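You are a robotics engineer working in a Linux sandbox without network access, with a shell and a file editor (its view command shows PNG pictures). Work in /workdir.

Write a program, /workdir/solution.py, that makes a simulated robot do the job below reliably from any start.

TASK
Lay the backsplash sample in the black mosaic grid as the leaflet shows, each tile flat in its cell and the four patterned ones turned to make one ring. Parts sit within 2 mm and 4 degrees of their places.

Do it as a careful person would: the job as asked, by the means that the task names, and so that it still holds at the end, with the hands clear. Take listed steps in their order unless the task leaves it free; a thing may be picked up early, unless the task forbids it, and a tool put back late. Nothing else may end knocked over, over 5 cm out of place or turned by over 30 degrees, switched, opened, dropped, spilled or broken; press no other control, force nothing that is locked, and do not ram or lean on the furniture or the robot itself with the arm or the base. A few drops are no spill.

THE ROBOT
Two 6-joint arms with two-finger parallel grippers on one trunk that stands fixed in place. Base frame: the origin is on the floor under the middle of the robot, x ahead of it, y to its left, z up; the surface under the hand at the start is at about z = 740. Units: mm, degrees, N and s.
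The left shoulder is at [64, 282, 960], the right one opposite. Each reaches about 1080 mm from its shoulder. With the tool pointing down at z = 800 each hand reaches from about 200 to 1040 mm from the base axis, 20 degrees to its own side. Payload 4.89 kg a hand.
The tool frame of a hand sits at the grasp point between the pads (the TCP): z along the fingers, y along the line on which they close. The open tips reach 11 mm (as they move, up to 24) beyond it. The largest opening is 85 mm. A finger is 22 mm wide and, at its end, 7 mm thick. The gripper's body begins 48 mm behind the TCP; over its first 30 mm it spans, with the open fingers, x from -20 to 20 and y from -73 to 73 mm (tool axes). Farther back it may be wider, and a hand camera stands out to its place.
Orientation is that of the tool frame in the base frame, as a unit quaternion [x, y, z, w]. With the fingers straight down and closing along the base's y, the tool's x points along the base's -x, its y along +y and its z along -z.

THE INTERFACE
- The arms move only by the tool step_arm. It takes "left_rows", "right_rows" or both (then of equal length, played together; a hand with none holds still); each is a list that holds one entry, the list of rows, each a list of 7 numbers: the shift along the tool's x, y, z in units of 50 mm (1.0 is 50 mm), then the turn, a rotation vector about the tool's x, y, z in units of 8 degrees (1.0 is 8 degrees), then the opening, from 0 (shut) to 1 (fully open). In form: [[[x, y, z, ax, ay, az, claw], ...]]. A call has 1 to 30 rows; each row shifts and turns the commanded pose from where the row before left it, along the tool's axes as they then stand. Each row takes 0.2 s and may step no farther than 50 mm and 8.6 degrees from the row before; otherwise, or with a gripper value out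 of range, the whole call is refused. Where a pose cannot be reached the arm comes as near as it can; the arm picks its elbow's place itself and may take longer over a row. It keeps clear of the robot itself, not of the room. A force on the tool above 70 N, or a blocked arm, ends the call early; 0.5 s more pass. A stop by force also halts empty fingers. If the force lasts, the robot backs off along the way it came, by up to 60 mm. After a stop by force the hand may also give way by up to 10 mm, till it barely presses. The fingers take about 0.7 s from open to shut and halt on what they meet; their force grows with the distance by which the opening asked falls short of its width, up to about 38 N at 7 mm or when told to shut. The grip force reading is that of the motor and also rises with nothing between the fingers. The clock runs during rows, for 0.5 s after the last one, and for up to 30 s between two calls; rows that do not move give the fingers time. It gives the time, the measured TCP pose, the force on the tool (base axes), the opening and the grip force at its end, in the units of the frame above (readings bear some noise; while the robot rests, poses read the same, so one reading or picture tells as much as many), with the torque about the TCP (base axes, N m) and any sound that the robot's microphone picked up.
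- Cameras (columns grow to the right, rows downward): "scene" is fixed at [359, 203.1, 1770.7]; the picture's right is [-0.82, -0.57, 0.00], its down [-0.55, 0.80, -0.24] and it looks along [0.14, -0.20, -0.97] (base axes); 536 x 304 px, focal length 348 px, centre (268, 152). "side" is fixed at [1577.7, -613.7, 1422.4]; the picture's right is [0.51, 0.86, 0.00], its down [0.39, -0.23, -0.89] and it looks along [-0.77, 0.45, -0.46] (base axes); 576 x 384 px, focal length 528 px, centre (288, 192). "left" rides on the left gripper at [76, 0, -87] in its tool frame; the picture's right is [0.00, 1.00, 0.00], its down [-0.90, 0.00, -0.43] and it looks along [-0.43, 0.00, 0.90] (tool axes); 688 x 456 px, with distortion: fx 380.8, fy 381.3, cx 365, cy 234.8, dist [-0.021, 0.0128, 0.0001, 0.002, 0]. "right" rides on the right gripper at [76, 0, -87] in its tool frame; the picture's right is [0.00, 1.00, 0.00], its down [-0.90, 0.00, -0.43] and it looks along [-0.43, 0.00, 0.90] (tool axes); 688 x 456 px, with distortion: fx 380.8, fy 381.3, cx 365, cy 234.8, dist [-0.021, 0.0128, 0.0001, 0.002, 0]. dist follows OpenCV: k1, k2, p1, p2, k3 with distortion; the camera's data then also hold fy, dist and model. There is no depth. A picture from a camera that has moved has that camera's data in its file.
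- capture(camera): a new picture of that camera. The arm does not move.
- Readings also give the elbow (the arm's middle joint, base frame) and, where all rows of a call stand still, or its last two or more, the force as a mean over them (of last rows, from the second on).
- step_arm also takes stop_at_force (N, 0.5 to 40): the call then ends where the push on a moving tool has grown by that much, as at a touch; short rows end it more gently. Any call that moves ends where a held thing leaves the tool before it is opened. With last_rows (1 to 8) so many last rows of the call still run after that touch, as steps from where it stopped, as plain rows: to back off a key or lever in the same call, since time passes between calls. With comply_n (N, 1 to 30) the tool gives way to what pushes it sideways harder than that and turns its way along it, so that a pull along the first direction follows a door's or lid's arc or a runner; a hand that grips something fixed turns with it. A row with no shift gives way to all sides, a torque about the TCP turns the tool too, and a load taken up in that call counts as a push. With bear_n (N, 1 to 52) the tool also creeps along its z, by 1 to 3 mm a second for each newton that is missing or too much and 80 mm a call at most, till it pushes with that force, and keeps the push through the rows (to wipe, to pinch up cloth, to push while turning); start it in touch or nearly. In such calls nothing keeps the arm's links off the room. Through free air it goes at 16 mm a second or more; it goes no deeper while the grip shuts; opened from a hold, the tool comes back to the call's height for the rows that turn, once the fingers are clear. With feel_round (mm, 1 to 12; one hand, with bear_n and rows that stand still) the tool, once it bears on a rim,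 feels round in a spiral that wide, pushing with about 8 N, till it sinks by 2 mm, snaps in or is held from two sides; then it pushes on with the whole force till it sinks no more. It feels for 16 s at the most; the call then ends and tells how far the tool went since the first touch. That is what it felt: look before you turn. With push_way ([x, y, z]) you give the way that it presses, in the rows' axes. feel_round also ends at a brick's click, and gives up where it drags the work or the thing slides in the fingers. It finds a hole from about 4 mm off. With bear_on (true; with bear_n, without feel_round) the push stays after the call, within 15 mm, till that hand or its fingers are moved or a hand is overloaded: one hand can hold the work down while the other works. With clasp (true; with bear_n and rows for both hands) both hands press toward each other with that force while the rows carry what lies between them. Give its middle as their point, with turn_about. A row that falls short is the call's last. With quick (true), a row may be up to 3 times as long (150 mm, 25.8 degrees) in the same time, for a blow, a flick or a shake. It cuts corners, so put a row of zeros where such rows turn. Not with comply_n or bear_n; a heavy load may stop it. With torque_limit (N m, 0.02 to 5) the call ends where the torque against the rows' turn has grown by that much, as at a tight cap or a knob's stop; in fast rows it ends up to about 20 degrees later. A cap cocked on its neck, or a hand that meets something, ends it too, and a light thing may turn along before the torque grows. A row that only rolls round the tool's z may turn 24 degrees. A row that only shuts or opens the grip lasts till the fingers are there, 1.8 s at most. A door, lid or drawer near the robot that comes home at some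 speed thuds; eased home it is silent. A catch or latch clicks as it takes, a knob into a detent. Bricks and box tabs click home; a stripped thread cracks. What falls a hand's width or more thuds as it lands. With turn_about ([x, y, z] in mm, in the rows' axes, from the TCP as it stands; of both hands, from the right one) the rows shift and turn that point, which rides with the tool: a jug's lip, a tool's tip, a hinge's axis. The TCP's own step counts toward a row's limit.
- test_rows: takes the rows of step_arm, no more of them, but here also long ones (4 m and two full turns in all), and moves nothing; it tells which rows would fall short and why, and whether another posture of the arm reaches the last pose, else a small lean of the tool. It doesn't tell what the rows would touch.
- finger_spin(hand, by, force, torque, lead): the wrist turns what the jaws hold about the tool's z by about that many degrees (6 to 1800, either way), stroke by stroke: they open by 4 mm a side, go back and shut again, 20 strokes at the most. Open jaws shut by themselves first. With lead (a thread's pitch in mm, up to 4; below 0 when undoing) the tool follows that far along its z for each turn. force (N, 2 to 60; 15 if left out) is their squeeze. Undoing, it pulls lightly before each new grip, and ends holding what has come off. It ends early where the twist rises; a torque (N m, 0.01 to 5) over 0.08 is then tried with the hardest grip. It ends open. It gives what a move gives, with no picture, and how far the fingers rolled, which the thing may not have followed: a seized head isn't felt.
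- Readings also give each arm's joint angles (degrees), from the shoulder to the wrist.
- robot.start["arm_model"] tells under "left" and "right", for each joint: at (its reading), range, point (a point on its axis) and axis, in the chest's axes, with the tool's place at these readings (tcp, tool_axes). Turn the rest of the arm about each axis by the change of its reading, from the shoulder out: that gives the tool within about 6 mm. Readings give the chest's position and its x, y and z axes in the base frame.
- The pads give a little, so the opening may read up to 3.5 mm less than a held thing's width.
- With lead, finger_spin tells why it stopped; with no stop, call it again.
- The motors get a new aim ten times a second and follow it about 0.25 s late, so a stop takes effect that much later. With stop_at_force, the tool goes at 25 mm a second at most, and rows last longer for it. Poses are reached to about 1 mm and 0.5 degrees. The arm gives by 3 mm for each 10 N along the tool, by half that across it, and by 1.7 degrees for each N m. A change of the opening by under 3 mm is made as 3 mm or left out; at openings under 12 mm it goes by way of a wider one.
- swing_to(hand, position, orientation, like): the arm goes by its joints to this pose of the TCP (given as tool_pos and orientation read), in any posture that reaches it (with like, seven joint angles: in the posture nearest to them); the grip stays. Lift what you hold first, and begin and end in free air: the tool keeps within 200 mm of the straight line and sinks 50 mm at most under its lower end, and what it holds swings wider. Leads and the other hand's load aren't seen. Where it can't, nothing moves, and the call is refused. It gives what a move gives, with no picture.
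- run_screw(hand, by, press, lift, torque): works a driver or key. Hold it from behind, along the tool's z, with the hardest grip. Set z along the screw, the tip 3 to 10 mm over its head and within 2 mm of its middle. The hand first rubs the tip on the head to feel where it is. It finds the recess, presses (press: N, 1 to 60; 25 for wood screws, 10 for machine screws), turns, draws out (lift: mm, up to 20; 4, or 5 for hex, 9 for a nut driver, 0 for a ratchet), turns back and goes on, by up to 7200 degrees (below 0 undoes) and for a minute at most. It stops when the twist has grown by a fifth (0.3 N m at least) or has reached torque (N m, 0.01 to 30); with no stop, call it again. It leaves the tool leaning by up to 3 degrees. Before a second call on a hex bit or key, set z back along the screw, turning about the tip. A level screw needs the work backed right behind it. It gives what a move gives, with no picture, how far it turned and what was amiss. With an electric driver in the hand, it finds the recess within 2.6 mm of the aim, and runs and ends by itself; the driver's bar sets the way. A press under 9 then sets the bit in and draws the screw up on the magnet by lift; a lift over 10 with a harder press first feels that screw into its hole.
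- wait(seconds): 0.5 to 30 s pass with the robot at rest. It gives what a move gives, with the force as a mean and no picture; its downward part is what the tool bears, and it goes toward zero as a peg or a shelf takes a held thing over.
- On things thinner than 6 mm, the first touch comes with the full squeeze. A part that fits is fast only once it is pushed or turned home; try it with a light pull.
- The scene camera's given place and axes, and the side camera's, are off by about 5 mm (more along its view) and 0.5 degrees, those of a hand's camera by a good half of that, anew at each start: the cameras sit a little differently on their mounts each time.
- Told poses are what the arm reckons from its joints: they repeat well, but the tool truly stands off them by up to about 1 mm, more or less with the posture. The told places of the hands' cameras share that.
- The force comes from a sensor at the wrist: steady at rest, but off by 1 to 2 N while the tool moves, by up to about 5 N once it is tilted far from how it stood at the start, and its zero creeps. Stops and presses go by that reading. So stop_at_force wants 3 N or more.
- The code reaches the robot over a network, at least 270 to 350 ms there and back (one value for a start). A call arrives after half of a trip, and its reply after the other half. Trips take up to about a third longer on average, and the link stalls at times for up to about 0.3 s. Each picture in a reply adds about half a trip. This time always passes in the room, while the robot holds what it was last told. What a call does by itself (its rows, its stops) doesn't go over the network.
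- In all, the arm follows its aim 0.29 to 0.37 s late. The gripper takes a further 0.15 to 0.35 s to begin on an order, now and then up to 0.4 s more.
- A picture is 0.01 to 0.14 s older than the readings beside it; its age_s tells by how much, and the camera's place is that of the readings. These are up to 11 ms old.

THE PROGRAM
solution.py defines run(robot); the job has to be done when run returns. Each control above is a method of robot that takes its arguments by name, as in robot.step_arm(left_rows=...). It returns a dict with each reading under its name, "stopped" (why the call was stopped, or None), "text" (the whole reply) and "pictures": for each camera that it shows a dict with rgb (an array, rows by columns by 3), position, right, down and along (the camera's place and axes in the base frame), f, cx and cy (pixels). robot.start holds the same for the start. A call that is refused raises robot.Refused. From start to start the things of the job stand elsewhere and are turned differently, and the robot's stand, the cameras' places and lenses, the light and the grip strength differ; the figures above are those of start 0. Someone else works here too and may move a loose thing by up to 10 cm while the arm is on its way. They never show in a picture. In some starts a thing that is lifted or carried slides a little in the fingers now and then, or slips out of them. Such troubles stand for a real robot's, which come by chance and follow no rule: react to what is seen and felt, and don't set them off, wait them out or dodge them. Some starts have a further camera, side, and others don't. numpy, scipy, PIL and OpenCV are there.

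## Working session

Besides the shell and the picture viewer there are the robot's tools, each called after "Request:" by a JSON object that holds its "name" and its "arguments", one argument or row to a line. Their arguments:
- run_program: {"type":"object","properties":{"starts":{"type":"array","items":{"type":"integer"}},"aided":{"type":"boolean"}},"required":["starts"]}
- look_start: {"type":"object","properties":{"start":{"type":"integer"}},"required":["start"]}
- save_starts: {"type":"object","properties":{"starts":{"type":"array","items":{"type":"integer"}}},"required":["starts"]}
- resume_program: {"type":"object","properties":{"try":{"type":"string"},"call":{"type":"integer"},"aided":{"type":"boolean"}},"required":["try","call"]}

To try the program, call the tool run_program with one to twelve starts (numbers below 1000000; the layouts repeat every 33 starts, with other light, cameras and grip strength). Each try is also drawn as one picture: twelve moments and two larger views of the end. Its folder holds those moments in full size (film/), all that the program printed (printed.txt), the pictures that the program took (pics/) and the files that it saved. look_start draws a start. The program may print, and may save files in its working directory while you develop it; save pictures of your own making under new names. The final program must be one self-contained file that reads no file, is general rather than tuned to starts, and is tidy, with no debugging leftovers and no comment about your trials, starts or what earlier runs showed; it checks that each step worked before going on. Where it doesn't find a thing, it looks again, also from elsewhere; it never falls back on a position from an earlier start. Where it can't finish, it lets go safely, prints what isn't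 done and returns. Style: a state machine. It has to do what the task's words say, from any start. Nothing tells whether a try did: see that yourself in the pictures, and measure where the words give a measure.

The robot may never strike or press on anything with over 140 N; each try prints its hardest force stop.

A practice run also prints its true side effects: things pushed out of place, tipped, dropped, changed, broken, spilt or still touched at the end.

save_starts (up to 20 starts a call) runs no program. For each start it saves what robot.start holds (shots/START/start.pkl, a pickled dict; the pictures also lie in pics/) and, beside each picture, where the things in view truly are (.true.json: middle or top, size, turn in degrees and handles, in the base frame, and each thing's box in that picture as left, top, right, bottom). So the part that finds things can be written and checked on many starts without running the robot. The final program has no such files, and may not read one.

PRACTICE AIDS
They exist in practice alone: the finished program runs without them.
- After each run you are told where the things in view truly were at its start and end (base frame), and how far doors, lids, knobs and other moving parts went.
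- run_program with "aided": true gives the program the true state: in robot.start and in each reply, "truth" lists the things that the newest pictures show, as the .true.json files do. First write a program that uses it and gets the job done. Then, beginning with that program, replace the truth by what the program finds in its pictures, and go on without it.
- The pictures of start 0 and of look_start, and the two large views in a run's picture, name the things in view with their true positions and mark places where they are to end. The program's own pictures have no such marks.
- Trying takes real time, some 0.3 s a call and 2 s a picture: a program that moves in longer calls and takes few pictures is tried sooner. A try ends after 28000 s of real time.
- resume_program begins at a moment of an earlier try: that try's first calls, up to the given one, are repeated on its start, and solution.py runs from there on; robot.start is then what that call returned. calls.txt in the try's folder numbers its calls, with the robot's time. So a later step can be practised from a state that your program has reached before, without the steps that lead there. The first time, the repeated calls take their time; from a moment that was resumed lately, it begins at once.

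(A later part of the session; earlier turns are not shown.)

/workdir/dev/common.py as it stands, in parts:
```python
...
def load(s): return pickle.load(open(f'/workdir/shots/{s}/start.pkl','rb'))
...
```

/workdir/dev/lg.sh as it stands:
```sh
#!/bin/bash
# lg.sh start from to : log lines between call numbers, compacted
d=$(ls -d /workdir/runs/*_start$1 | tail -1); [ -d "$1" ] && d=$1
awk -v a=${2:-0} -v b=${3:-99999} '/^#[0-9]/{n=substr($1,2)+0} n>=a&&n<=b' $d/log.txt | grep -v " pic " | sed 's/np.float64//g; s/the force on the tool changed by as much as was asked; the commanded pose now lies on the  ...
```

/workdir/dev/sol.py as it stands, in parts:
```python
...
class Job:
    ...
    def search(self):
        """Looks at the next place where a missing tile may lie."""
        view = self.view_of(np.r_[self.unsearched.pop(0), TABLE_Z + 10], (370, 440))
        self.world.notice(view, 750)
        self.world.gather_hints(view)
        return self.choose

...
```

Request:
{"name": "run_program", "arguments": {
  "starts": [26,59,92,125],
  "aided": true
}}

```text
start 26: the program ran to its end; ended at 616 s after 339 calls; force stops 1, the hardest at 70 N; side effects: none; picture: runs/020_start26/film.png
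truly, at the start (base frame, mm): mosaic grid middle [810.0, -28.0, 750.0], turned -90.0 degrees; patterned tile middle [768.0, 136.0, 745.0], turned -100.0 degrees; long white tile middle [880.0, 154.0, 745.0], turned 3.0 degrees; green tile middle [659.0, 155.0, 745.0], turned -78.0 degrees; blue liner tile middle [692.0, 290.0, 748.0], turned -9.0 degrees; patterned tile middle [790.0, -295.0, 745.0], turned -108.0 degrees; long white tile middle [896.0, -197.0, 745.0], turned 2.0 degrees; green tile middle [646.0, -194.0, 745.0], turned -100.0 degrees; blue liner tile middle [640.0, -386.0, 748.0], turned 76.0 degrees; patterned tile middle [745.0, 223.0, 745.0], turned 4.0 degrees; long white tile middle [965.0, 249.0, 745.0], turned -24.0 degrees; green tile middle [658.0, 231.0, 745.0], turned -88.0 degrees; blue liner tile middle [814.0, 304.0, 748.0], turned -174.0 degrees; patterned tile middle [780.0, -208.0, 745.0], turned -166.0 degrees; long white tile middle [939.0, -311.0, 745.0], turned 63.0 degrees; green tile middle [653.0, -285.0, 745.0], turned 7.0 degrees
truly, at the end (base frame, mm): mosaic grid middle [810.0, -26.0, 750.0], turned -91.0 degrees; patterned tile middle [768.0, 136.0, 745.0], turned -100.0 degrees; long white tile middle [880.0, 154.0, 745.0], turned 3.0 degrees; green tile middle [659.0, 155.0, 745.0], turned -78.0 degrees; blue liner tile middle [692.0, 290.0, 748.0], turned -9.0 degrees; patterned tile middle [790.0, -295.0, 745.0], turned -108.0 degrees; long white tile middle [896.0, -197.0, 745.0], turned 2.0 degrees; green tile middle [646.0, -194.0, 745.0], turned -100.0 degrees; blue liner tile middle [640.0, -386.0, 748.0], turned 76.0 degrees; patterned tile middle [745.0, 223.0, 745.0], turned 4.0 degrees; long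 white tile middle [965.0, 249.0, 745.0], turned -24.0 degrees; green tile middle [658.0, 231.0, 745.0], turned -88.0 degrees; blue liner tile middle [814.0, 304.0, 748.0], turned -174.0 degrees; patterned tile middle [780.0, -208.0, 745.0], turned -166.0 degrees; long white tile middle [939.0, -311.0, 745.0], turned 63.0 degrees; green tile middle [653.0, -285.0, 745.0], turned 7.0 degrees

start 59: the program ran to its end; ended at 612 s after 339 calls; force stops 2, the hardest at 70 N; side effects: none; picture: runs/020_start59/film.png
truly, at the start (base frame, mm): mosaic grid middle [810.0, -28.0, 750.0], turned -90.0 degrees; patterned tile middle [768.0, 136.0, 745.0], turned -100.0 degrees; long white tile middle [880.0, 154.0, 745.0], turned 3.0 degrees; green tile middle [659.0, 155.0, 745.0], turned -78.0 degrees; blue liner tile middle [692.0, 290.0, 748.0], turned -9.0 degrees; patterned tile middle [790.0, -295.0, 745.0], turned -108.0 degrees; long white tile middle [896.0, -197.0, 745.0], turned 2.0 degrees; green tile middle [646.0, -194.0, 745.0], turned -100.0 degrees; blue liner tile middle [640.0, -386.0, 748.0], turned 76.0 degrees; patterned tile middle [745.0, 223.0, 745.0], turned 4.0 degrees; long white tile middle [965.0, 249.0, 745.0], turned -24.0 degrees; green tile middle [658.0, 231.0, 745.0], turned -88.0 degrees; blue liner tile middle [814.0, 304.0, 748.0], turned -174.0 degrees; patterned tile middle [780.0, -208.0, 745.0], turned -166.0 degrees; long white tile middle [939.0, -311.0, 745.0], turned 63.0 degrees; green tile middle [653.0, -285.0, 745.0], turned 7.0 degrees
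truly, at the end (base frame, mm): mosaic grid middle [808.0, -29.0, 750.0], turned -91.0 degrees; patterned tile middle [768.0, 136.0, 745.0], turned -100.0 degrees; long white tile middle [880.0, 154.0, 745.0], turned 3.0 degrees; green tile middle [659.0, 155.0, 745.0], turned -78.0 degrees; blue liner tile middle [692.0, 290.0, 748.0], turned -9.0 degrees; patterned tile middle [790.0, -295.0, 745.0], turned -108.0 degrees; long white tile middle [896.0, -197.0, 745.0], turned 2.0 degrees; green tile middle [646.0, -194.0, 745.0], turned -100.0 degrees; blue liner tile middle [640.0, -386.0, 748.0], turned 76.0 degrees; patterned tile middle [745.0, 223.0, 745.0], turned 4.0 degrees; long white tile middle [965.0, 249.0, 745.0], turned -24.0 degrees; green tile middle [658.0, 231.0, 745.0], turned -88.0 degrees; blue liner tile middle [814.0, 304.0, 748.0], turned -174.0 degrees; patterned tile middle [780.0, -208.0, 745.0], turned -166.0 degrees; long white tile middle [939.0, -311.0, 745.0], turned 63.0 degrees; green tile middle [653.0, -285.0, 745.0], turned 7.0 degrees

start 92: the program ran to its end; ended at 636 s after 339 calls; force stops 5, the hardest at 70 N; side effects: none; picture: runs/020_start92/film.png
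truly, at the start (base frame, mm): mosaic grid middle [810.0, -28.0, 750.0], turned -90.0 degrees; patterned tile middle [768.0, 136.0, 745.0], turned -100.0 degrees; long white tile middle [880.0, 154.0, 745.0], turned 3.0 degrees; green tile middle [659.0, 155.0, 745.0], turned -78.0 degrees; blue liner tile middle [692.0, 290.0, 748.0], turned -9.0 degrees; patterned tile middle [790.0, -295.0, 745.0], turned -108.0 degrees; long white tile middle [896.0, -197.0, 745.0], turned 2.0 degrees; green tile middle [646.0, -194.0, 745.0], turned -100.0 degrees; blue liner tile middle [640.0, -386.0, 748.0], turned 76.0 degrees; patterned tile middle [745.0, 223.0, 745.0], turned 4.0 degrees; long white tile middle [965.0, 249.0, 745.0], turned -24.0 degrees; green tile middle [658.0, 231.0, 745.0], turned -88.0 degrees; blue liner tile middle [814.0, 304.0, 748.0], turned -174.0 degrees; patterned tile middle [780.0, -208.0, 745.0], turned -166.0 degrees; long white tile middle [939.0, -311.0, 745.0], turned 63.0 degrees; green tile middle [653.0, -285.0, 745.0], turned 7.0 degrees
truly, at the end (base frame, mm): mosaic grid middle [810.0, -27.0, 750.0], turned -92.0 degrees; patterned tile middle [768.0, 136.0, 745.0], turned -100.0 degrees; long white tile middle [880.0, 154.0, 745.0], turned 3.0 degrees; green tile middle [659.0, 155.0, 745.0], turned -78.0 degrees; blue liner tile middle [692.0, 290.0, 748.0], turned -9.0 degrees; patterned tile middle [790.0, -295.0, 745.0], turned -108.0 degrees; long white tile middle [896.0, -197.0, 745.0], turned 2.0 degrees; green tile middle [646.0, -194.0, 745.0], turned -100.0 degrees; blue liner tile middle [640.0, -386.0, 748.0], turned 76.0 degrees; patterned tile middle [745.0, 223.0, 745.0], turned 4.0 degrees; long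 white tile middle [965.0, 249.0, 745.0], turned -24.0 degrees; green tile middle [658.0, 231.0, 745.0], turned -88.0 degrees; blue liner tile middle [814.0, 304.0, 748.0], turned -174.0 degrees; patterned tile middle [780.0, -208.0, 745.0], turned -166.0 degrees; long white tile middle [939.0, -311.0, 745.0], turned 63.0 degrees; green tile middle [653.0, -285.0, 745.0], turned 7.0 degrees

start 125: the program ran to its end; ended at 642 s after 339 calls; force stops 1, the hardest at 70 N; side effects: none; picture: runs/020_start125/film.png
truly, at the start (base frame, mm): mosaic grid middle [810.0, -28.0, 750.0], turned -90.0 degrees; patterned tile middle [768.0, 136.0, 745.0], turned -100.0 degrees; long white tile middle [880.0, 154.0, 745.0], turned 3.0 degrees; green tile middle [659.0, 155.0, 745.0], turned -78.0 degrees; blue liner tile middle [692.0, 290.0, 748.0], turned -9.0 degrees; patterned tile middle [790.0, -295.0, 745.0], turned -108.0 degrees; long white tile middle [896.0, -197.0, 745.0], turned 2.0 degrees; green tile middle [646.0, -194.0, 745.0], turned -100.0 degrees; blue liner tile middle [640.0, -386.0, 748.0], turned 76.0 degrees; patterned tile middle [745.0, 223.0, 745.0], turned 4.0 degrees; long white tile middle [965.0, 249.0, 745.0], turned -24.0 degrees; green tile middle [658.0, 231.0, 745.0], turned -88.0 degrees; blue liner tile middle [814.0, 304.0, 748.0], turned -174.0 degrees; patterned tile middle [780.0, -208.0, 745.0], turned -166.0 degrees; long white tile middle [939.0, -311.0, 745.0], turned 63.0 degrees; green tile middle [653.0, -285.0, 745.0], turned 7.0 degrees
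truly, at the end (base frame, mm): mosaic grid middle [808.0, -29.0, 750.0], turned -91.0 degrees; patterned tile middle [768.0, 136.0, 745.0], turned -100.0 degrees; long white tile middle [880.0, 154.0, 745.0], turned 3.0 degrees; green tile middle [659.0, 155.0, 745.0], turned -78.0 degrees; blue liner tile middle [692.0, 290.0, 748.0], turned -9.0 degrees; patterned tile middle [790.0, -295.0, 745.0], turned -108.0 degrees; long white tile middle [896.0, -197.0, 745.0], turned 2.0 degrees; green tile middle [646.0, -194.0, 745.0], turned -100.0 degrees; blue liner tile middle [640.0, -386.0, 748.0], turned 76.0 degrees; patterned tile middle [745.0, 223.0, 745.0], turned 4.0 degrees; long white tile middle [965.0, 249.0, 745.0], turned -24.0 degrees; green tile middle [658.0, 231.0, 745.0], turned -88.0 degrees; blue liner tile middle [814.0, 304.0, 748.0], turned -174.0 degrees; patterned tile middle [780.0, -208.0, 745.0], turned -166.0 degrees; long white tile middle [939.0, -311.0, 745.0], turned 63.0 degrees; green tile middle [653.0, -285.0, 745.0], turned 7.0 degrees
```

```bash
cd /workdir/runs; python3 - <<'E'
import glob,re,collections
D=collections.defaultdict(list)
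for f in sorted(glob.glob('020_start*/out.txt')):
    for l in open(f):
        w=l.split()
        if w[3]!='slip': print(l); continue
        D[(w[0],w[1])].append(w[4]+('!' if ':' in l else ''))
        if ':' in l: print(f[4:12],l[:110].strip())
for k in sorted(D): print(k,' '.join(D[k]))
E
```

```text
start125 40_11 1 l slip 12 x 761 off 1.1 f0 12 asked 58 went 45.2 dz 4.5 F [-0.  0.  1.] grid [33. -1.] yaw -2 stopped
start26/ 40_11 1 r slip 12 x 761 off 0.8 f0 13 asked 58 went 49.9 dz 4.3 F [ 0. -0.  2.] grid [38.  2.] yaw 0 stopped i
start59/ 40_11 1 l slip 16 x 760 off 1.4 f0 13 asked 59 went 39.5 dz 4.4 F [1. 1. 2.] grid [24.  0.] yaw 0 stopped in r
start59/ 65_13 1 l slip 12 x 760 off 1.6 f0 14 asked 59 went 56.3 dz 4.5 F [ 0. -0.  1.] grid [44. -2.] yaw -2 stopped
start92/ 65_13 1 r slip 12 x 762 off 0.4 f0 15 asked 57 went 51.3 dz 4.3 F [0. 0. 1.] grid [39.  1.] yaw 0 stopped in r
start92/ 40_11 1 r slip 14 x 762 off 0.2 f0 11 asked 57 went 46.7 dz 4.5 F [ 0. -1.  3.] grid [33.  0.] yaw 0 stopped i
start92/ 40_15 1 r slip 12 x 762 off 0.2 f0 15 asked 57 went 48.8 dz 4.5 F [ 1. -0.  2.] grid [37.  1.] yaw 0 stopped i
start92/ 40_11 1 r slip 12 x 763 off 0.3 f0 11 asked 56 went 31.0 dz 4.5 F [ 0. -0.  2.] grid [19.  1.] yaw -1 stopped
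start92/ 40_11 1 r slip 13 x 762 off 0.2 f0 11 asked 57 went 29.0 dz 4.6 F [ 0. -0.  2.] grid [16.  1.] yaw -1 stopped
('40_11', '-1') 4 3 4 3 4 3 5 3 3 3 2 3 4 5 6 6
('40_11', '1') 28 6 12! 5 12! 26 6 31 16! 24 17 28 6 14! 12! 13!
('40_15', '-1') 3 1 3 2 2 2 1 2 2 1 2 3 3 3 3 3
('40_15', '1') 6 6 5 6 5 6 5 5 6 6 6 6 5 12! 5 5
('65_13', '-1') 3 3 3 4 3 2 3 2 3 3 4 2 5 4 4 4
('65_13', '1') 6 6 6 6 8 6 6 6 6 12! 7 23 12! 6 13 6
('90_11', '-1') 5 14 5 5 5 5 4 4 4 3 3 15 17 12 6 6
('90_11', '1') 9 16 7 8 14 26 12 6 26 32 25 8 12 22 31 9
('90_15', '-1') 4 4 4 4 4 3 4 4 3 2 2 2 4 3 5 5
('90_15', '1') 5 6 6 6 6 6 7 5 8 5 7 7 14 12 7 6
('90_19', '-1') 1 1 3 1 2 2 1 2 2 2 1 1 2 2 3 4
('90_19', '1') 5 4 5 5 5 6 5 5 6 6 6 7 4 5 4 5
```

```bash
cd /workdir/dev
cat ../runs/01[678]_start*/log.txt | grep "^   grid \[" | python3 -c "
import sys,re,numpy as np
R=[]
for l in sys.stdin:
    m=re.search(r'n (\d+) share ([\d.]+) err \[([-\d.]+), ([-\d.]+)',l)
    if m: R.append([float(x) for x in m.groups()])
R=np.array(R); e=np.hypot(R[:,2],R[:,3]); print(len(R), np.percentile(R[e<4,1],[0,0.5,1,2,5,10,50])); print(R[e>=4]); print(np.percentile(R[:,0],[0,1,5,50]))
"; ./lg.sh 88 0 9999 220 | grep -A7 -E "MOVE_GRID|RETURN_GRID|INSPECT" | grep -v -E "settled|sits|notice" | cut -c1-200 | head -70
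```

```text
1265 [0.5    0.5305 0.551  0.59   0.66   0.72   0.89  ]
[[ 9.170e+02  9.500e-01 -4.300e+00  2.100e+00]
 [ 7.080e+02  9.500e-01  1.700e+00  4.400e+00]
 [ 8.660e+02  9.700e-01 -1.600e+00 -4.300e+00]
 [ 8.150e+02  9.600e-01  4.800e+00 -1.500e+00]
 [ 9.310e+02  9.700e-01  3.000e+00 -3.500e+00]
 [ 7.270e+02  9.200e-01 -3.400e+00 -4.100e+00]
 [ 9.480e+02  9.600e-01  2.700e+00  3.800e+00]
 [ 7.720e+02  8.200e-01 -4.400e+00  2.300e+00]
 [ 7.780e+02  9.200e-01  4.300e+00  2.900e+00]
 [ 8.290e+02  8.700e-01  3.900e+00 -3.200e+00]
 [ 8.180e+02  9.100e-01 -4.600e+00 -6.000e-01]
 [ 9.230e+02  9.400e-01  4.200e+00 -6.000e-01]
 [ 8.130e+02  9.200e-01  6.000e-01  4.800e+00]
 [ 9.940e+02  9.300e-01 -1.500e+00 -4.300e+00]
 [ 8.790e+02  9.600e-01 -4.800e+00  1.500e+00]
 [ 1.011e+03  9.600e-01 -4.000e+00  3.600e+00]
 [ 8.460e+02  9.500e-01 -3.700e+00 -2.200e+00]
 [ 1.006e+03  9.400e-01  2.900e+00 -4.500e+00]
 [ 7.270e+02  9.400e-01 -3.100e+00 -3.800e+00]
 [ 8.380e+02  9.400e-01  4.200e+00  4.000e-01]
 [ 9.610e+02  9.600e-01 -2.000e+00 -4.000e+00]
 [ 6.910e+02  9.200e-01  2.700e+00 -3.400e+00]
 [ 8.570e+02  9.300e-01  6.900e+00  1.500e+00]
 [ 7.850e+02  9.400e-01  1.200e+00  5.600e+00]
 [ 8.010e+02  9.100e-01  1.800e+00 -4.000e+00]
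 [ 8.580e+02  9.200e-01  8.000e-01  4.200e+00]
 [ 7.380e+02  9.600e-01 -1.900e+00 -4.300e+00]
 [ 9.810e+02  9.200e-01 -4.700e+00  9.000e-01]
 [ 8.710e+02  9.500e-01  1.000e+00  4.800e+00]
 [ 7.500e+02  8.900e-01  6.000e+00  5.000e-01]
 [ 7.530e+02  9.400e-01  2.000e+00 -4.900e+00]
 [ 9.060e+02  9.400e-01 -4.200e+00  1.100e+00]
 [ 9.360e+02  9.800e-01  4.500e+00 -1.400e+00]
 [ 9.250e+02  9.700e-01  4.600e+00 -2.800e+00]
 [ 8.820e+02  9.500e-01 -3.400e+00 -3.100e+00]
 [ 7.360e+02  9.000e-01 -2.100e+00  3.900e+00]
 [ 9.190e+02  9.800e-01  4.400e+00  2.600e+00]
 [ 8.190e+02  9.500e-01  3.200e+00 -4.000e+00]
 [ 8.590e+02  9.500e-01 -4.600e+00  3.000e+00]
 [ 7.420e+02  9.100e-01  2.600e+00  4.800e+00]
 [ 9.830e+02  9.800e-01 -2.700e+00 -4.300e+00]
 [ 7.430e+02  9.600e-01  4.200e+00 -2.100e+00]
 [ 9.840e+02  9.700e-01 -2.400e+00 -4.100e+00]
 [ 9.860e+02  9.500e-01  4.200e+00 -4.300e+00]
 [ 8.100e+02  8.700e-01  4.100e+00  2.500e+00]
 [ 2.530e+02  6.000e-01 -6.700e+00  0.000e+00]
 [ 7.360e+02  9.700e-01  1.900e+00  3.700e+00]
 [ 7.420e+02  9.100e-01 -3.500e+00  3.000e+00]
 [ 7.930e+02  8.500e-01  1.200e+00  4.200e+00]
 [ 9.900e+02  9.800e-01  3.600e+00  2.100e+00]
 [ 9.930e+02  9.700e-01 -1.600e+00  5.200e+00]
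 [ 8.310e+02  8.700e-01 -4.600e+00 -0.000e+00]
 [ 5.650e+02  6.700e-01 -5.260e+01  4.000e-01]
 [ 9.530e+02  9.600e-01 -2.700e+00 -3.500e+00]]
[ 62.    81.64 108.2  304.  ]
#47 t=100 MOVE_GRID Drag None ('left' 'hook' 4 180) [705.0 -21.9 778.7 -0.4] shift [-44.0 0.3]
   grid [793.1 -22.5 749.5 -0.1 0.0 89.6] n 882 share 0.99 err [0.1 0.5 -0.5] -0.4
   #57 stop: stopped in row 5 (left hand): TOUCH [] [704.7 -22.2 783.7] F [0.0 -0.6 1.4] w 0.0
   feel 14.0 at [704.7 -22.2 783.7 0.0 0.1 -0.3] F [0.0 -0.6 1.4]
  TROUBLE the fingers meet nothing within 5.0 mm of the expected height
#57 t=140 RECOVER 
#58 t=142 MOVE_GRID Drag None ('right' 'hook' 4 180) [705.1 -21.9 778.7 -0.4] shift [-44.0 0.3]
   grid None
   grid None
   grid [729.3 -24.6 749.7 89.4] n 640 share 0.97 err [0.3 0.4 -0.3] -0.6
#64 t=148 PICK patterned [622.5 -187.6 745.0 0.3] ('left' 2 0) open 60.0 cost 0 -> cell 3
   regrasp [623.1 -188.0 764.2 -179.5] open 60.0 cost 0 err [1.1 -0.0 0.0] -0.5
--
#537 t=982 INSPECT 
   grid [729.4 -25.3 749.8 -0.1 0.1 89.4] n 399 share 0.88 err [0.4 -1.3 -0.2] -0.6
   grid [729.3 -24.7 749.5 -0.0 -0.1 89.3] n 281 share 0.76 err [0.3 -0.7 -0.5] -0.7
#543 t=991 EXAMINE [('blue liner' [615.0 -75.0])]
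   grid [729.2 -25.4 750.0 -0.1 -0.1 89.4] n 141 share 0.64 err [0.2 -1.4 0.0] -0.6
   grid [729.6 -25.4 750.3 -0.2 -0.1 89.4] n 175 share 0.68 err [0.6 -1.4 0.3] -0.6
--
#557 t=1016 INSPECT 
   grid [729.2 -25.1 749.5 -0.0 0.1 89.4] n 271 share 0.96 err [0.2 -1.1 -0.5] -0.6
#560 t=1018 RETURN_GRID 
#560 t=1018 FINISH 
```

```bash
cd /workdir/dev; ./lg.sh 018_start109 0 0 >/dev/null 2>&1; ./lg.sh /workdir/runs/018_start109 545 700 190 | grep -v -E "settled|notice|   grid \[|TOUCH" | cut -c1-190 | head -90
```

```text
#545 t=927 CARRY 
   held True [-1.1 1.4 -24.8 -0.0 0.1 0.2] err [0.2 1.2 -0.0] -0.1
#548 t=932 LAY 
   feel -0.4 at [643.1 -70.7 789.4 0.1 -0.4 -89.4] F [0.1 -0.4 1.4]
  FAULT miss by [5.6 6.0] 0
#554 t=942 CHECK 
   sits 14 True mis 0.9 true off [-1.7 -1.0 0.0] 0
#555 t=942 FEEL_SEAT 
   feel 10.7 at [645.3 -68.8 796.4 -0.2 -0.2 -89.4] F [-1.2 -0.3 2.2]
   TAP 14 left h 1.70 F 2.2 more [1.7 4.4 1.7 6.4] at [645.0 -69.0 -89.0] lean [-0.1 -0.2] true off [-2.0 -1.0 0.0]
#563 t=955 PICK blue liner [757.6 208.3 748.0 166.0] ('left' 2 0) open 28.0 cost 0 -> cell 13
   regrasp [758.4 208.1 772.8 -13.9] open 28.0 cost 0 err [1.4 1.1 0.0] 0.1
   feel 0.0 at [758.0 208.0 772.8 -0.2 -0.1 -14.1] F [-0.7 -0.4 1.3]
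#571 t=969 CARRY 
   held True [-1.4 1.3 -25.3 -0.0 1.1 0.1] err [0.2 1.2 -0.2] 0.4
#574 t=972 LAY 
   feel 0.7 at [870.1 37.4 790.7 -0.3 -0.8 -89.4] F [-0.7 -0.5 3.7]
  FAULT miss by [-6.9 -1.5] 14
#580 t=982 CHECK 
#581 t=982 FEEL_SEAT 
   feel 14.0 at [871.3 38.8 799.7 0.2 -0.1 -89.4] F [0.2 -0.8 2.0]
   TAP 13 left h 5.00 F 2.0 more [5.0 5.0 5.0 5.0] at [871.0 38.0 -89.0] lean [0.3 -0.2] true off [-3.0 -0.0 2.0] tilt 27
#589 t=995 EXAMINE [('blue liner' [871.0 38.0])]
   stray [869.5 39.3 763.9 22.5 -0.0 91.0] err [1.5 1.3 -1.1] 0.0 tilt 26
#595 t=1002 DRAG_TILE Drag ('blue liner' [869.5 39.3 763.9 22.5 -0.0 91.0] True) ('left' 0 7 0) [862.5 39.1 799.2 0.0 -0.0 -25.2] shift [7.1 -3.7]
   feel 9.7 at [862.7 39.1 799.9 -25.2] F [-0.5 -0.1 2.7]
#603 t=1019 EXAMINE [('blue liner' [873.0 38.0])]
   sits 13 True mis 0.9 true off [1.0 -1.3 2.0] 0 tilt 45
   sits 13 True mis 1.5 true off [1.0 -1.3 2.0] 0 tilt 45
#609 t=1027 FEEL_SEAT 
   feel 14.3 at [871.2 38.3 800.0 -0.3 0.2 -178.7] F [-0.9 -0.1 2.5]
   TAP 13 left h 5.30 F 2.5 more [5.3 4.2 5.3 6.0] at [871.0 38.0 -179.0] lean [-0.3 0.1] true off [1.0 -1.0 2.0] tilt 45
#617 t=1041 EXAMINE [('blue liner' [871.0 38.0])]
   stray [873.2 38.0 765.3 -8.2 -0.9 90.8] err [1.2 1.0 0.3] -0.2 tilt 45
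#623 t=1046 PICK blue liner STRAY [873.2 38.0 765.3 -8.2 -0.9 90.8] ('left' 0 12) open 28.0 cost 22 -> cell 13
   see_stray True [873.9 36.9 765.4 -8.3 -1.0 91.0] err [1.9 -0.1 0.4] -0.0 tilt 45
   regrasp [873.7 48.9 789.3 91.0] open 28.0 cost 24 err [1.9 -0.1 0.4] -0.0 tilt 45
   feel 0.8 at [874.0 48.8 790.1 -0.2 -0.1 90.9] F [-0.2 -0.2 3.7]
   #632 stop: stopped in row 2 (left hand): the force on the tool passed its limit at 70 N (the readings are from after the stop); the commanded pose is now the measured one [] [873.2 48.9 7
  TROUBLE the blue liner tile left the hand
#633 t=1068 RECOVER 
   #634 stop: stopped in row 3 (left hand): the held thing left the tool; the commanded pose is now the measured one [] [873.3 48.8 807.8] F [-0.2 -0.7 0.7] w 0.0
#634 t=1070 SEARCH [873.0 49.0]['blue liner']
#637 t=1072 EXAMINE [('blue liner' [875.0 40.0]) ('blue liner' [638.0 -58.0])]
   sits 13 False mis None true off [3.1 -1.9 2.0] -0 tilt 45
   stray [871.9 38.8 765.3 13.2 -1.0 92.1] err [-1.1 1.8 0.3] 1.1 tilt 45
#643 t=1080 PICK blue liner STRAY [871.9 38.8 765.3 13.2 -1.0 92.1] ('left' 2 -22) open 28.0 cost 25 -> cell 13
   see_stray False [871.9 38.4 765.3 13.2 -0.8 91.5] err [-1.1 1.4 0.3] 0.5 tilt 45
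#647 t=1091 SEARCH [872.0 38.0]['blue liner']
#650 t=1095 EXAMINE [('blue liner' [875.0 38.0])]
   sits 13 False mis 2.9 true off [1.9 -1.1 2.0] 0 tilt 45
   stray [874.5 38.3 765.1 -5.2 -0.8 91.1] err [1.5 1.3 0.1] 0.1 tilt 45
#656 t=1102 PICK blue liner STRAY [874.5 38.3 765.1 -5.2 -0.8 91.1] ('left' 2 0) open 28.0 cost 23 -> cell 13
   see_stray True [875.4 39.0 765.2 -5.3 -0.8 91.2] err [2.4 2.0 0.2] 0.2 tilt 45
   regrasp [875.4 39.0 789.3 -88.8] open 28.0 cost 23 err [2.4 2.0 0.2] 0.2 tilt 45
   feel 0.7 at [876.1 38.6 790.0 0.0 -0.2 -88.9] F [-0.6 -0.6 1.2]
#664 t=1118 CARRY 
   held False [-0.3 0.0 -24.7 0.0 0.9 0.0] err [-1.1 3.3 -1.0] 0.3 tilt 40
  TROUBLE the blue liner tile does not show between the fingers
#667 t=1120 RECOVER 
#667 t=1120 CARRY 
   held False [-0.3 0.0 -24.7 0.0 0.9 0.0] err [-1.4 3.2 -0.3] -0.2 tilt 40
  TROUBLE the blue liner tile does not show between the fingers
#670 t=1122 RECOVER 
#670 t=1122 CARRY 
   held False [-0.3 0.0 -24.7 0.0 0.9 0.0] err [-0.9 2.8 -0.3] -0.3 tilt 40
  TROUBLE the blue liner tile does not show between the fingers
#673 t=1125 RECOVER 
#673 t=1125 PUT_BACK 
#675 t=1128 SET_DOWN 
   feel 10.0 at [909.3 130.8 774.9 0.6 -0.5 -28.8] F [-0.5 -0.5 1.6]
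#679 t=1137 SEARCH [909.0 131.0]['blue liner']
#682 t=1142 PICK blue liner [912.7 132.4 748.0 150.9] ('left' 2 -22) open 28.0 cost 11 -> cell 13
   regrasp [891.8 140.4 772.8 -29.0] open 28.0 cost 11 err [0.0 -1.3 -2.0] 0.0 tilt 45
   feel -0.3 at [892.0 139.8 772.5 -0.1 -0.2 -28.9] F [-0.3 -0.3 1.4]
#690 t=1159 CARRY 
   held False [21.5 0.0 -24.6 0.0 0.1 0.0] err [-1.1 0.8 -2.0] -0.0 tilt 43
  TROUBLE the blue liner tile does not show between the fingers
#693 t=1162 RECOVER 
#693 t=1162 CARRY 
   held False [21.5 0.0 -24.6 0.0 0.1 0.0] err [-0.8 1.4 -2.4] 0.0 tilt 43
  TROUBLE the blue liner tile does not show between the fingers
#696 t=1165 RECOVER 
#696 t=1165 CARRY 
   held False [21.5 0.0 -24.6 0.0 0.1 0.0] err [-1.3 1.1 -1.6] 0.0 tilt 43
  TROUBLE the blue liner tile does not show between the fingers
#699 t=1167 RECOVER 
#699 t=1167 PUT_BACK ls: cannot access '/workdir/runs/*_start/workdir/runs/018_start109': No such file or directory
```

```bash
cd /workdir/dev; python3 - <<'E'
import pickle,numpy as np,glob
s,c=pickle.load(open('/workdir/runs/018_start109/calls.pkl','rb'))
for i in list(range(629,635))+list(range(661,665))+list(range(675,680))+list(range(687,691)):
    n,k,r=c[i-1]
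    if n=='step_arm': print(i,len(k['left_rows'][0]),round(k['left_rows'][0][-1][6]*85,1),r['left_tool_pos'],r['left_gripper_width'],r['left_grasp_force'],r['left_ft_force'],(r['stopped'] or '')[:60])
# widths of liner grips everywhere
W=[]
for d in glob.glob('/workdir/runs/01[5-8]_start*/calls.pkl'):
    s,c=pickle.load(open(d,'rb'))
    for n,k,r in c:
        if n=='step_arm':
            for side in ('left','right'):
                rows=k.get(side+'_rows')
                if rows and len(rows[0])==3 and not any(rows[0][0]) and not k.get('bear_n') and r[side+'_gripper_width']>3: W.append(r[side+'_gripper_width'])
W=np.array(W); print(np.round(np.sort(W[W<30]),1)); print(np.percentile(W[W>30],[0,1,5,50,95,99,100]))
E
```

```text
629 2 28.0 [873.7, 48.9, 805.7] 28.5 0.1 [-0.5, -0.7, 1.5] 
630 6 28.0 [874.0, 48.8, 790.1] 28.5 0.0 [-0.2, -0.2, 3.7] 
631 3 0.0 [873.9, 48.9, 794.9] 14.1 39.3 [-4.2, 1.3, 12.0] 
632 3 0.0 [873.2, 48.9, 799.6] 0.0 29.1 [-1.0, -0.3, 9.1] stopped in row 2 (left hand): the force on the tool passed i
633 3 0.0 [873.2, 48.8, 799.6] 0.0 29.0 [-1.1, -0.2, 8.8] 
634 3 0.0 [873.3, 48.8, 807.8] 0.0 32.0 [-0.2, -0.7, 0.7] stopped in row 3 (left hand): the held thing left the tool; 
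661 2 28.0 [875.8, 38.6, 804.8] 28.0 0.1 [-0.3, -0.4, 1.4] 
662 5 28.0 [876.1, 38.6, 790.0] 28.0 0.1 [-0.6, -0.6, 1.2] 
663 3 0.0 [875.3, 38.8, 789.9] 19.2 39.1 [-3.7, 0.8, 2.6] 
664 3 0.0 [875.6, 38.1, 811.9] 19.2 38.8 [-0.9, -0.2, 0.3] 
675 9 0.0 [909.4, 131.0, 811.7] 19.2 39.4 [-0.5, -0.9, 0.5] 
676 13 0.0 [909.3, 130.8, 774.9] 19.2 38.6 [-0.5, -0.5, 1.6] stopped in row 12 (left hand): the force on the tool changed
677 3 28.2 [909.3, 130.8, 774.9] 28.0 0.0 [-0.4, -0.2, 1.4] 
678 2 28.2 [909.4, 131.0, 789.3] 28.0 0.1 [-0.5, -0.6, 0.6] 
679 4 72.0 [908.9, 131.1, 833.2] 72.3 0.0 [-0.5, -0.2, 0.4] 
687 2 28.0 [892.0, 139.9, 788.8] 28.5 0.2 [-0.7, -0.2, 1.7] 
688 6 28.0 [892.0, 139.8, 772.5] 28.5 0.0 [-0.3, -0.3, 1.4] 
689 3 0.0 [892.0, 139.8, 772.6] 19.5 39.0 [-0.6, -0.1, 2.0] 
690 5 0.0 [892.1, 139.9, 812.1] 19.5 38.6 [-0.4, 0.1, 0.4] 
[14.1 14.7 15.8 15.8 15.8 15.8 15.8 15.9 15.9 15.9 15.9 15.9 15.9 15.9
 15.9 15.9 16.  16.  16.  16.  16.  16.  16.  16.  16.  16.  16.  16.
 16.  16.  16.  16.  16.  16.  16.  16.  16.  16.  16.  16.  16.  16.
 16.  16.  16.  16.  16.  16.  16.  16.  16.  16.  16.  16.  16.  16.
 16.  16.  16.  16.  16.  16.  16.  16.  16.  16.  16.  16.  16.  16.
 16.  16.  16.  16.  16.  16.  16.  16.  16.  16.  16.1 16.1 16.1 16.1
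 16.1 16.1 16.1 16.1 16.1 16.1 16.1 16.1 16.1 16.1 16.1 16.1 16.1 16.1
 16.1 16.1 16.1 16.1 16.1 16.1 16.1 16.1 16.1 16.1 16.1 16.1 16.1 16.1
 16.1 16.1 16.1 16.1 16.1 16.1 16.1 16.1 16.1 16.1 16.1 16.1 16.1 16.1
 16.1 16.1 16.1 16.1 16.1 16.1 16.1 16.1 16.1 16.1 16.1 16.5 16.8 17.9
 19.2 19.5 19.5]
[47.9 47.9 47.9 48.  48.1 48.1 48.8]
```

```bash
cd /workdir/dev; cat > ../solution.py <<'E'
import numpy as np
def run(robot):
    def step(rows):
        r = robot.step_arm(left_rows=[rows]); print(r['left_tool_pos'], r['left_gripper_width'], r['left_ft_force'], r['stopped']); return r
    def state():
        r = robot.capture(camera='left')
        t = min((t for t in r['truth'] if 'liner' in t['name']), key=lambda t: np.hypot(t['centre'][0] - 909, t['centre'][1] - 131))
        print(t['centre'], t['yaw'], t['tilt'])
    c = 28.2 / 85
    state()
    step([[0, 0, 0, 0, 0, 0, c]] * 3)
    state()
    step([[0, 10 / 50, -2 / 50, 0, 0, 0, c], [0, 0, 0, 0, 0, 0, c]])
    state()
    step([[0, 0, -14 / 50, 0, 0, 0, c], [0, 0, 0, 0, 0, 0, c]])
    state()
E
```

```text
(no output)
```

Request:
{"name": "resume_program", "arguments": {
  "try": "018_start109",
  "call": 676,
  "aided": true
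}}

```text
start 109: the program ran to its end; ended at 1138 s after 7 calls; force stops 2, the hardest at 70 N; side effects: none; picture: runs/021_start109/film.png
truly, at the start (base frame, mm): mosaic grid middle [840.0, -15.0, 750.0], turned -89.0 degrees; patterned tile middle [648.0, 71.0, 745.0], turned -91.0 degrees; long white tile middle [848.0, 148.0, 745.0], turned 0.0 degrees; green tile middle [626.0, 145.0, 745.0], turned 178.0 degrees; blue liner tile middle [676.0, 306.0, 748.0], turned 175.0 degrees; patterned tile middle [821.0, -440.0, 745.0], turned 157.0 degrees; long white tile middle [926.0, -363.0, 745.0], turned -2.0 degrees; green tile middle [816.0, -319.0, 745.0], turned -85.0 degrees; blue liner tile middle [739.0, -288.0, 748.0], turned 85.0 degrees; patterned tile middle [876.0, 229.0, 745.0], turned 2.0 degrees; long white tile middle [968.0, 248.0, 745.0], turned 70.0 degrees; green tile middle [644.0, 245.0, 745.0], turned -83.0 degrees; blue liner tile middle [757.0, 207.0, 748.0], turned -14.0 degrees; patterned tile middle [802.0, -211.0, 745.0], turned 7.0 degrees; long white tile middle [956.0, -250.0, 745.0], turned -135.0 degrees; green tile middle [677.0, -211.0, 745.0], turned -118.0 degrees
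truly, at the end (base frame, mm): mosaic grid middle [757.0, -16.0, 750.0], turned -89.0 degrees; patterned tile middle [784.0, -41.0, 760.0], turned -89.0 degrees; long white tile middle [758.0, -94.0, 760.0], turned 1.0 degrees; green tile middle [678.0, 61.0, 760.0], turned -179.0 degrees; blue liner tile middle [643.0, -70.0, 763.0], turned 91.0 degrees; patterned tile middle [732.0, -42.0, 760.0], turned -179.0 degrees; long white tile middle [756.0, 62.0, 760.0], turned 1.0 degrees; green tile middle [681.0, -95.0, 760.0], turned -90.0 degrees; blue liner tile middle [872.0, -66.0, 763.0], turned 91.0 degrees; patterned tile middle [783.0, 11.0, 760.0], turned 1.0 degrees; long white tile middle [680.0, -18.0, 760.0], turned 90.0 degrees; green tile middle [835.0, 63.0, 760.0], turned -89.0 degrees; blue liner tile middle [912.0, 132.0, 750.0], turned -30.0 degrees; patterned tile middle [731.0, 10.0, 760.0], turned 91.0 degrees; long white tile middle [835.0, -15.0, 760.0], turned -89.0 degrees; green tile middle [836.0, -93.0, 760.0], turned -89.0 degrees
[911.0, 130.0, 751.0] -29.0 40
[909.5, 131.0, 774.8] 28.0 [-0.6, 0.1, 1.6] None
[911.0, 131.0, 750.0] -29.0 45
[914.0, 139.5, 777.5] 28.0 [-0.7, -1.7, 2.5] None
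[912.0, 132.0, 750.0] -30.0 45
[913.7, 139.8, 790.5] 28.0 [0.0, -0.1, 0.8] None
[912.0, 132.0, 750.0] -30.0 45
```

```bash
cd /workdir/dev; cat > ../solution.py <<'E'
import numpy as np
def run(robot):
    def step(rows):
        r = robot.step_arm(left_rows=[rows]); print(r['left_tool_pos'], r['left_gripper_width'], r['left_ft_force'], r['stopped']); return r
    def state():
        r = robot.capture(camera='left')
        t = min((t for t in r['truth'] if 'liner' in t['name']), key=lambda t: np.hypot(t['centre'][0] - 909, t['centre'][1] - 131))
        print('   ', t['centre'], t['yaw'], t['tilt'])
    c = 28.2 / 85
    step([[0, 0, 0, 0, 0, 0, c]] * 3)
    for k in range(4):
        step([[0, (8 if k == 0 else 3) / 50, 0, 0, 0, 0, c], [0, 0, 0, 0, 0, 0, c]])
        state()
    step([[0, 0, -14 / 50, 0, 0, 0, c], [0, 0, 0, 0, 0, 0, c]])
    state()
E
```

```text
(no output)
```

Request:
{"name": "resume_program", "arguments": {
  "try": "018_start109",
  "call": 676,
  "aided": true
}}

```text
start 109: the program ran to its end; ended at 1142 s after 11 calls; force stops 0; side effects: none; picture: runs/022_start109/film.png
truly, at the start (base frame, mm): mosaic grid middle [840.0, -15.0, 750.0], turned -89.0 degrees; patterned tile middle [648.0, 71.0, 745.0], turned -91.0 degrees; long white tile middle [848.0, 148.0, 745.0], turned 0.0 degrees; green tile middle [626.0, 145.0, 745.0], turned 178.0 degrees; blue liner tile middle [676.0, 306.0, 748.0], turned 175.0 degrees; patterned tile middle [821.0, -440.0, 745.0], turned 157.0 degrees; long white tile middle [926.0, -363.0, 745.0], turned -2.0 degrees; green tile middle [816.0, -319.0, 745.0], turned -85.0 degrees; blue liner tile middle [739.0, -288.0, 748.0], turned 85.0 degrees; patterned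 tile middle [876.0, 229.0, 745.0], turned 2.0 degrees; long white tile middle [968.0, 248.0, 745.0], turned 70.0 degrees; green tile middle [644.0, 245.0, 745.0], turned -83.0 degrees; blue liner tile middle [757.0, 207.0, 748.0], turned -14.0 degrees; patterned tile middle [802.0, -211.0, 745.0], turned 7.0 degrees; long white tile middle [956.0, -250.0, 745.0], turned -135.0 degrees; green tile middle [677.0, -211.0, 745.0], turned -118.0 degrees
truly, at the end (base frame, mm): mosaic grid middle [757.0, -16.0, 750.0], turned -89.0 degrees; patterned tile middle [784.0, -41.0, 760.0], turned -89.0 degrees; long white tile middle [758.0, -94.0, 760.0], turned 1.0 degrees; green tile middle [678.0, 61.0, 760.0], turned -179.0 degrees; blue liner tile middle [643.0, -70.0, 763.0], turned 91.0 degrees; patterned tile middle [732.0, -42.0, 760.0], turned -179.0 degrees; long white tile middle [756.0, 62.0, 760.0], turned 1.0 degrees; green tile middle [681.0, -95.0, 760.0], turned -90.0 degrees; blue liner tile middle [872.0, -66.0, 763.0], turned 91.0 degrees; patterned tile middle [783.0, 11.0, 760.0], turned 1.0 degrees; long white tile middle [680.0, -18.0, 760.0], turned 90.0 degrees; green tile middle [835.0, 63.0, 760.0], turned -89.0 degrees; blue liner tile middle [916.0, 140.0, 748.0], turned -29.0 degrees; patterned tile middle [731.0, 10.0, 760.0], turned 91.0 degrees; long white tile middle [835.0, -15.0, 760.0], turned -89.0 degrees; green tile middle [836.0, -93.0, 760.0], turned -89.0 degrees
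[909.5, 131.0, 774.8] 28.0 [-0.4, -0.1, 1.3] None
[913.3, 137.7, 775.1] 28.0 [-0.6, -0.3, 0.9] None
    [915.0, 137.0, 748.0] -29.0 90
[914.4, 140.5, 775.0] 28.0 [-0.8, -0.5, 0.7] None
    [915.0, 137.0, 748.0] -29.0 90
[916.4, 143.0, 774.9] 28.0 [-0.8, -0.8, 1.0] None
    [915.0, 137.0, 748.0] -29.0 90
[917.3, 146.2, 774.9] 28.0 [-0.8, -0.8, 0.8] None
    [916.0, 140.0, 748.0] -29.0 90
[917.2, 146.0, 788.8] 28.0 [-0.4, -0.5, 0.2] None
    [916.0, 140.0, 748.0] -29.0 90
```

```bash
cd /workdir/runs; ls 022_start109/pics | tail -3; python3 - <<'E'
import cv2,glob,numpy as np
f=sorted(glob.glob('022_start109/pics/*left.png'))[-1]
g=sorted(glob.glob('021_start109/pics/*left.png'))[-1]
a=np.hstack([cv2.imread(x)[100:400,150:600] for x in (g,f)])
cv2.imwrite('/workdir/dev/o.png',a)
E
```

```text
741_left.png
743_left.json
743_left.png
```

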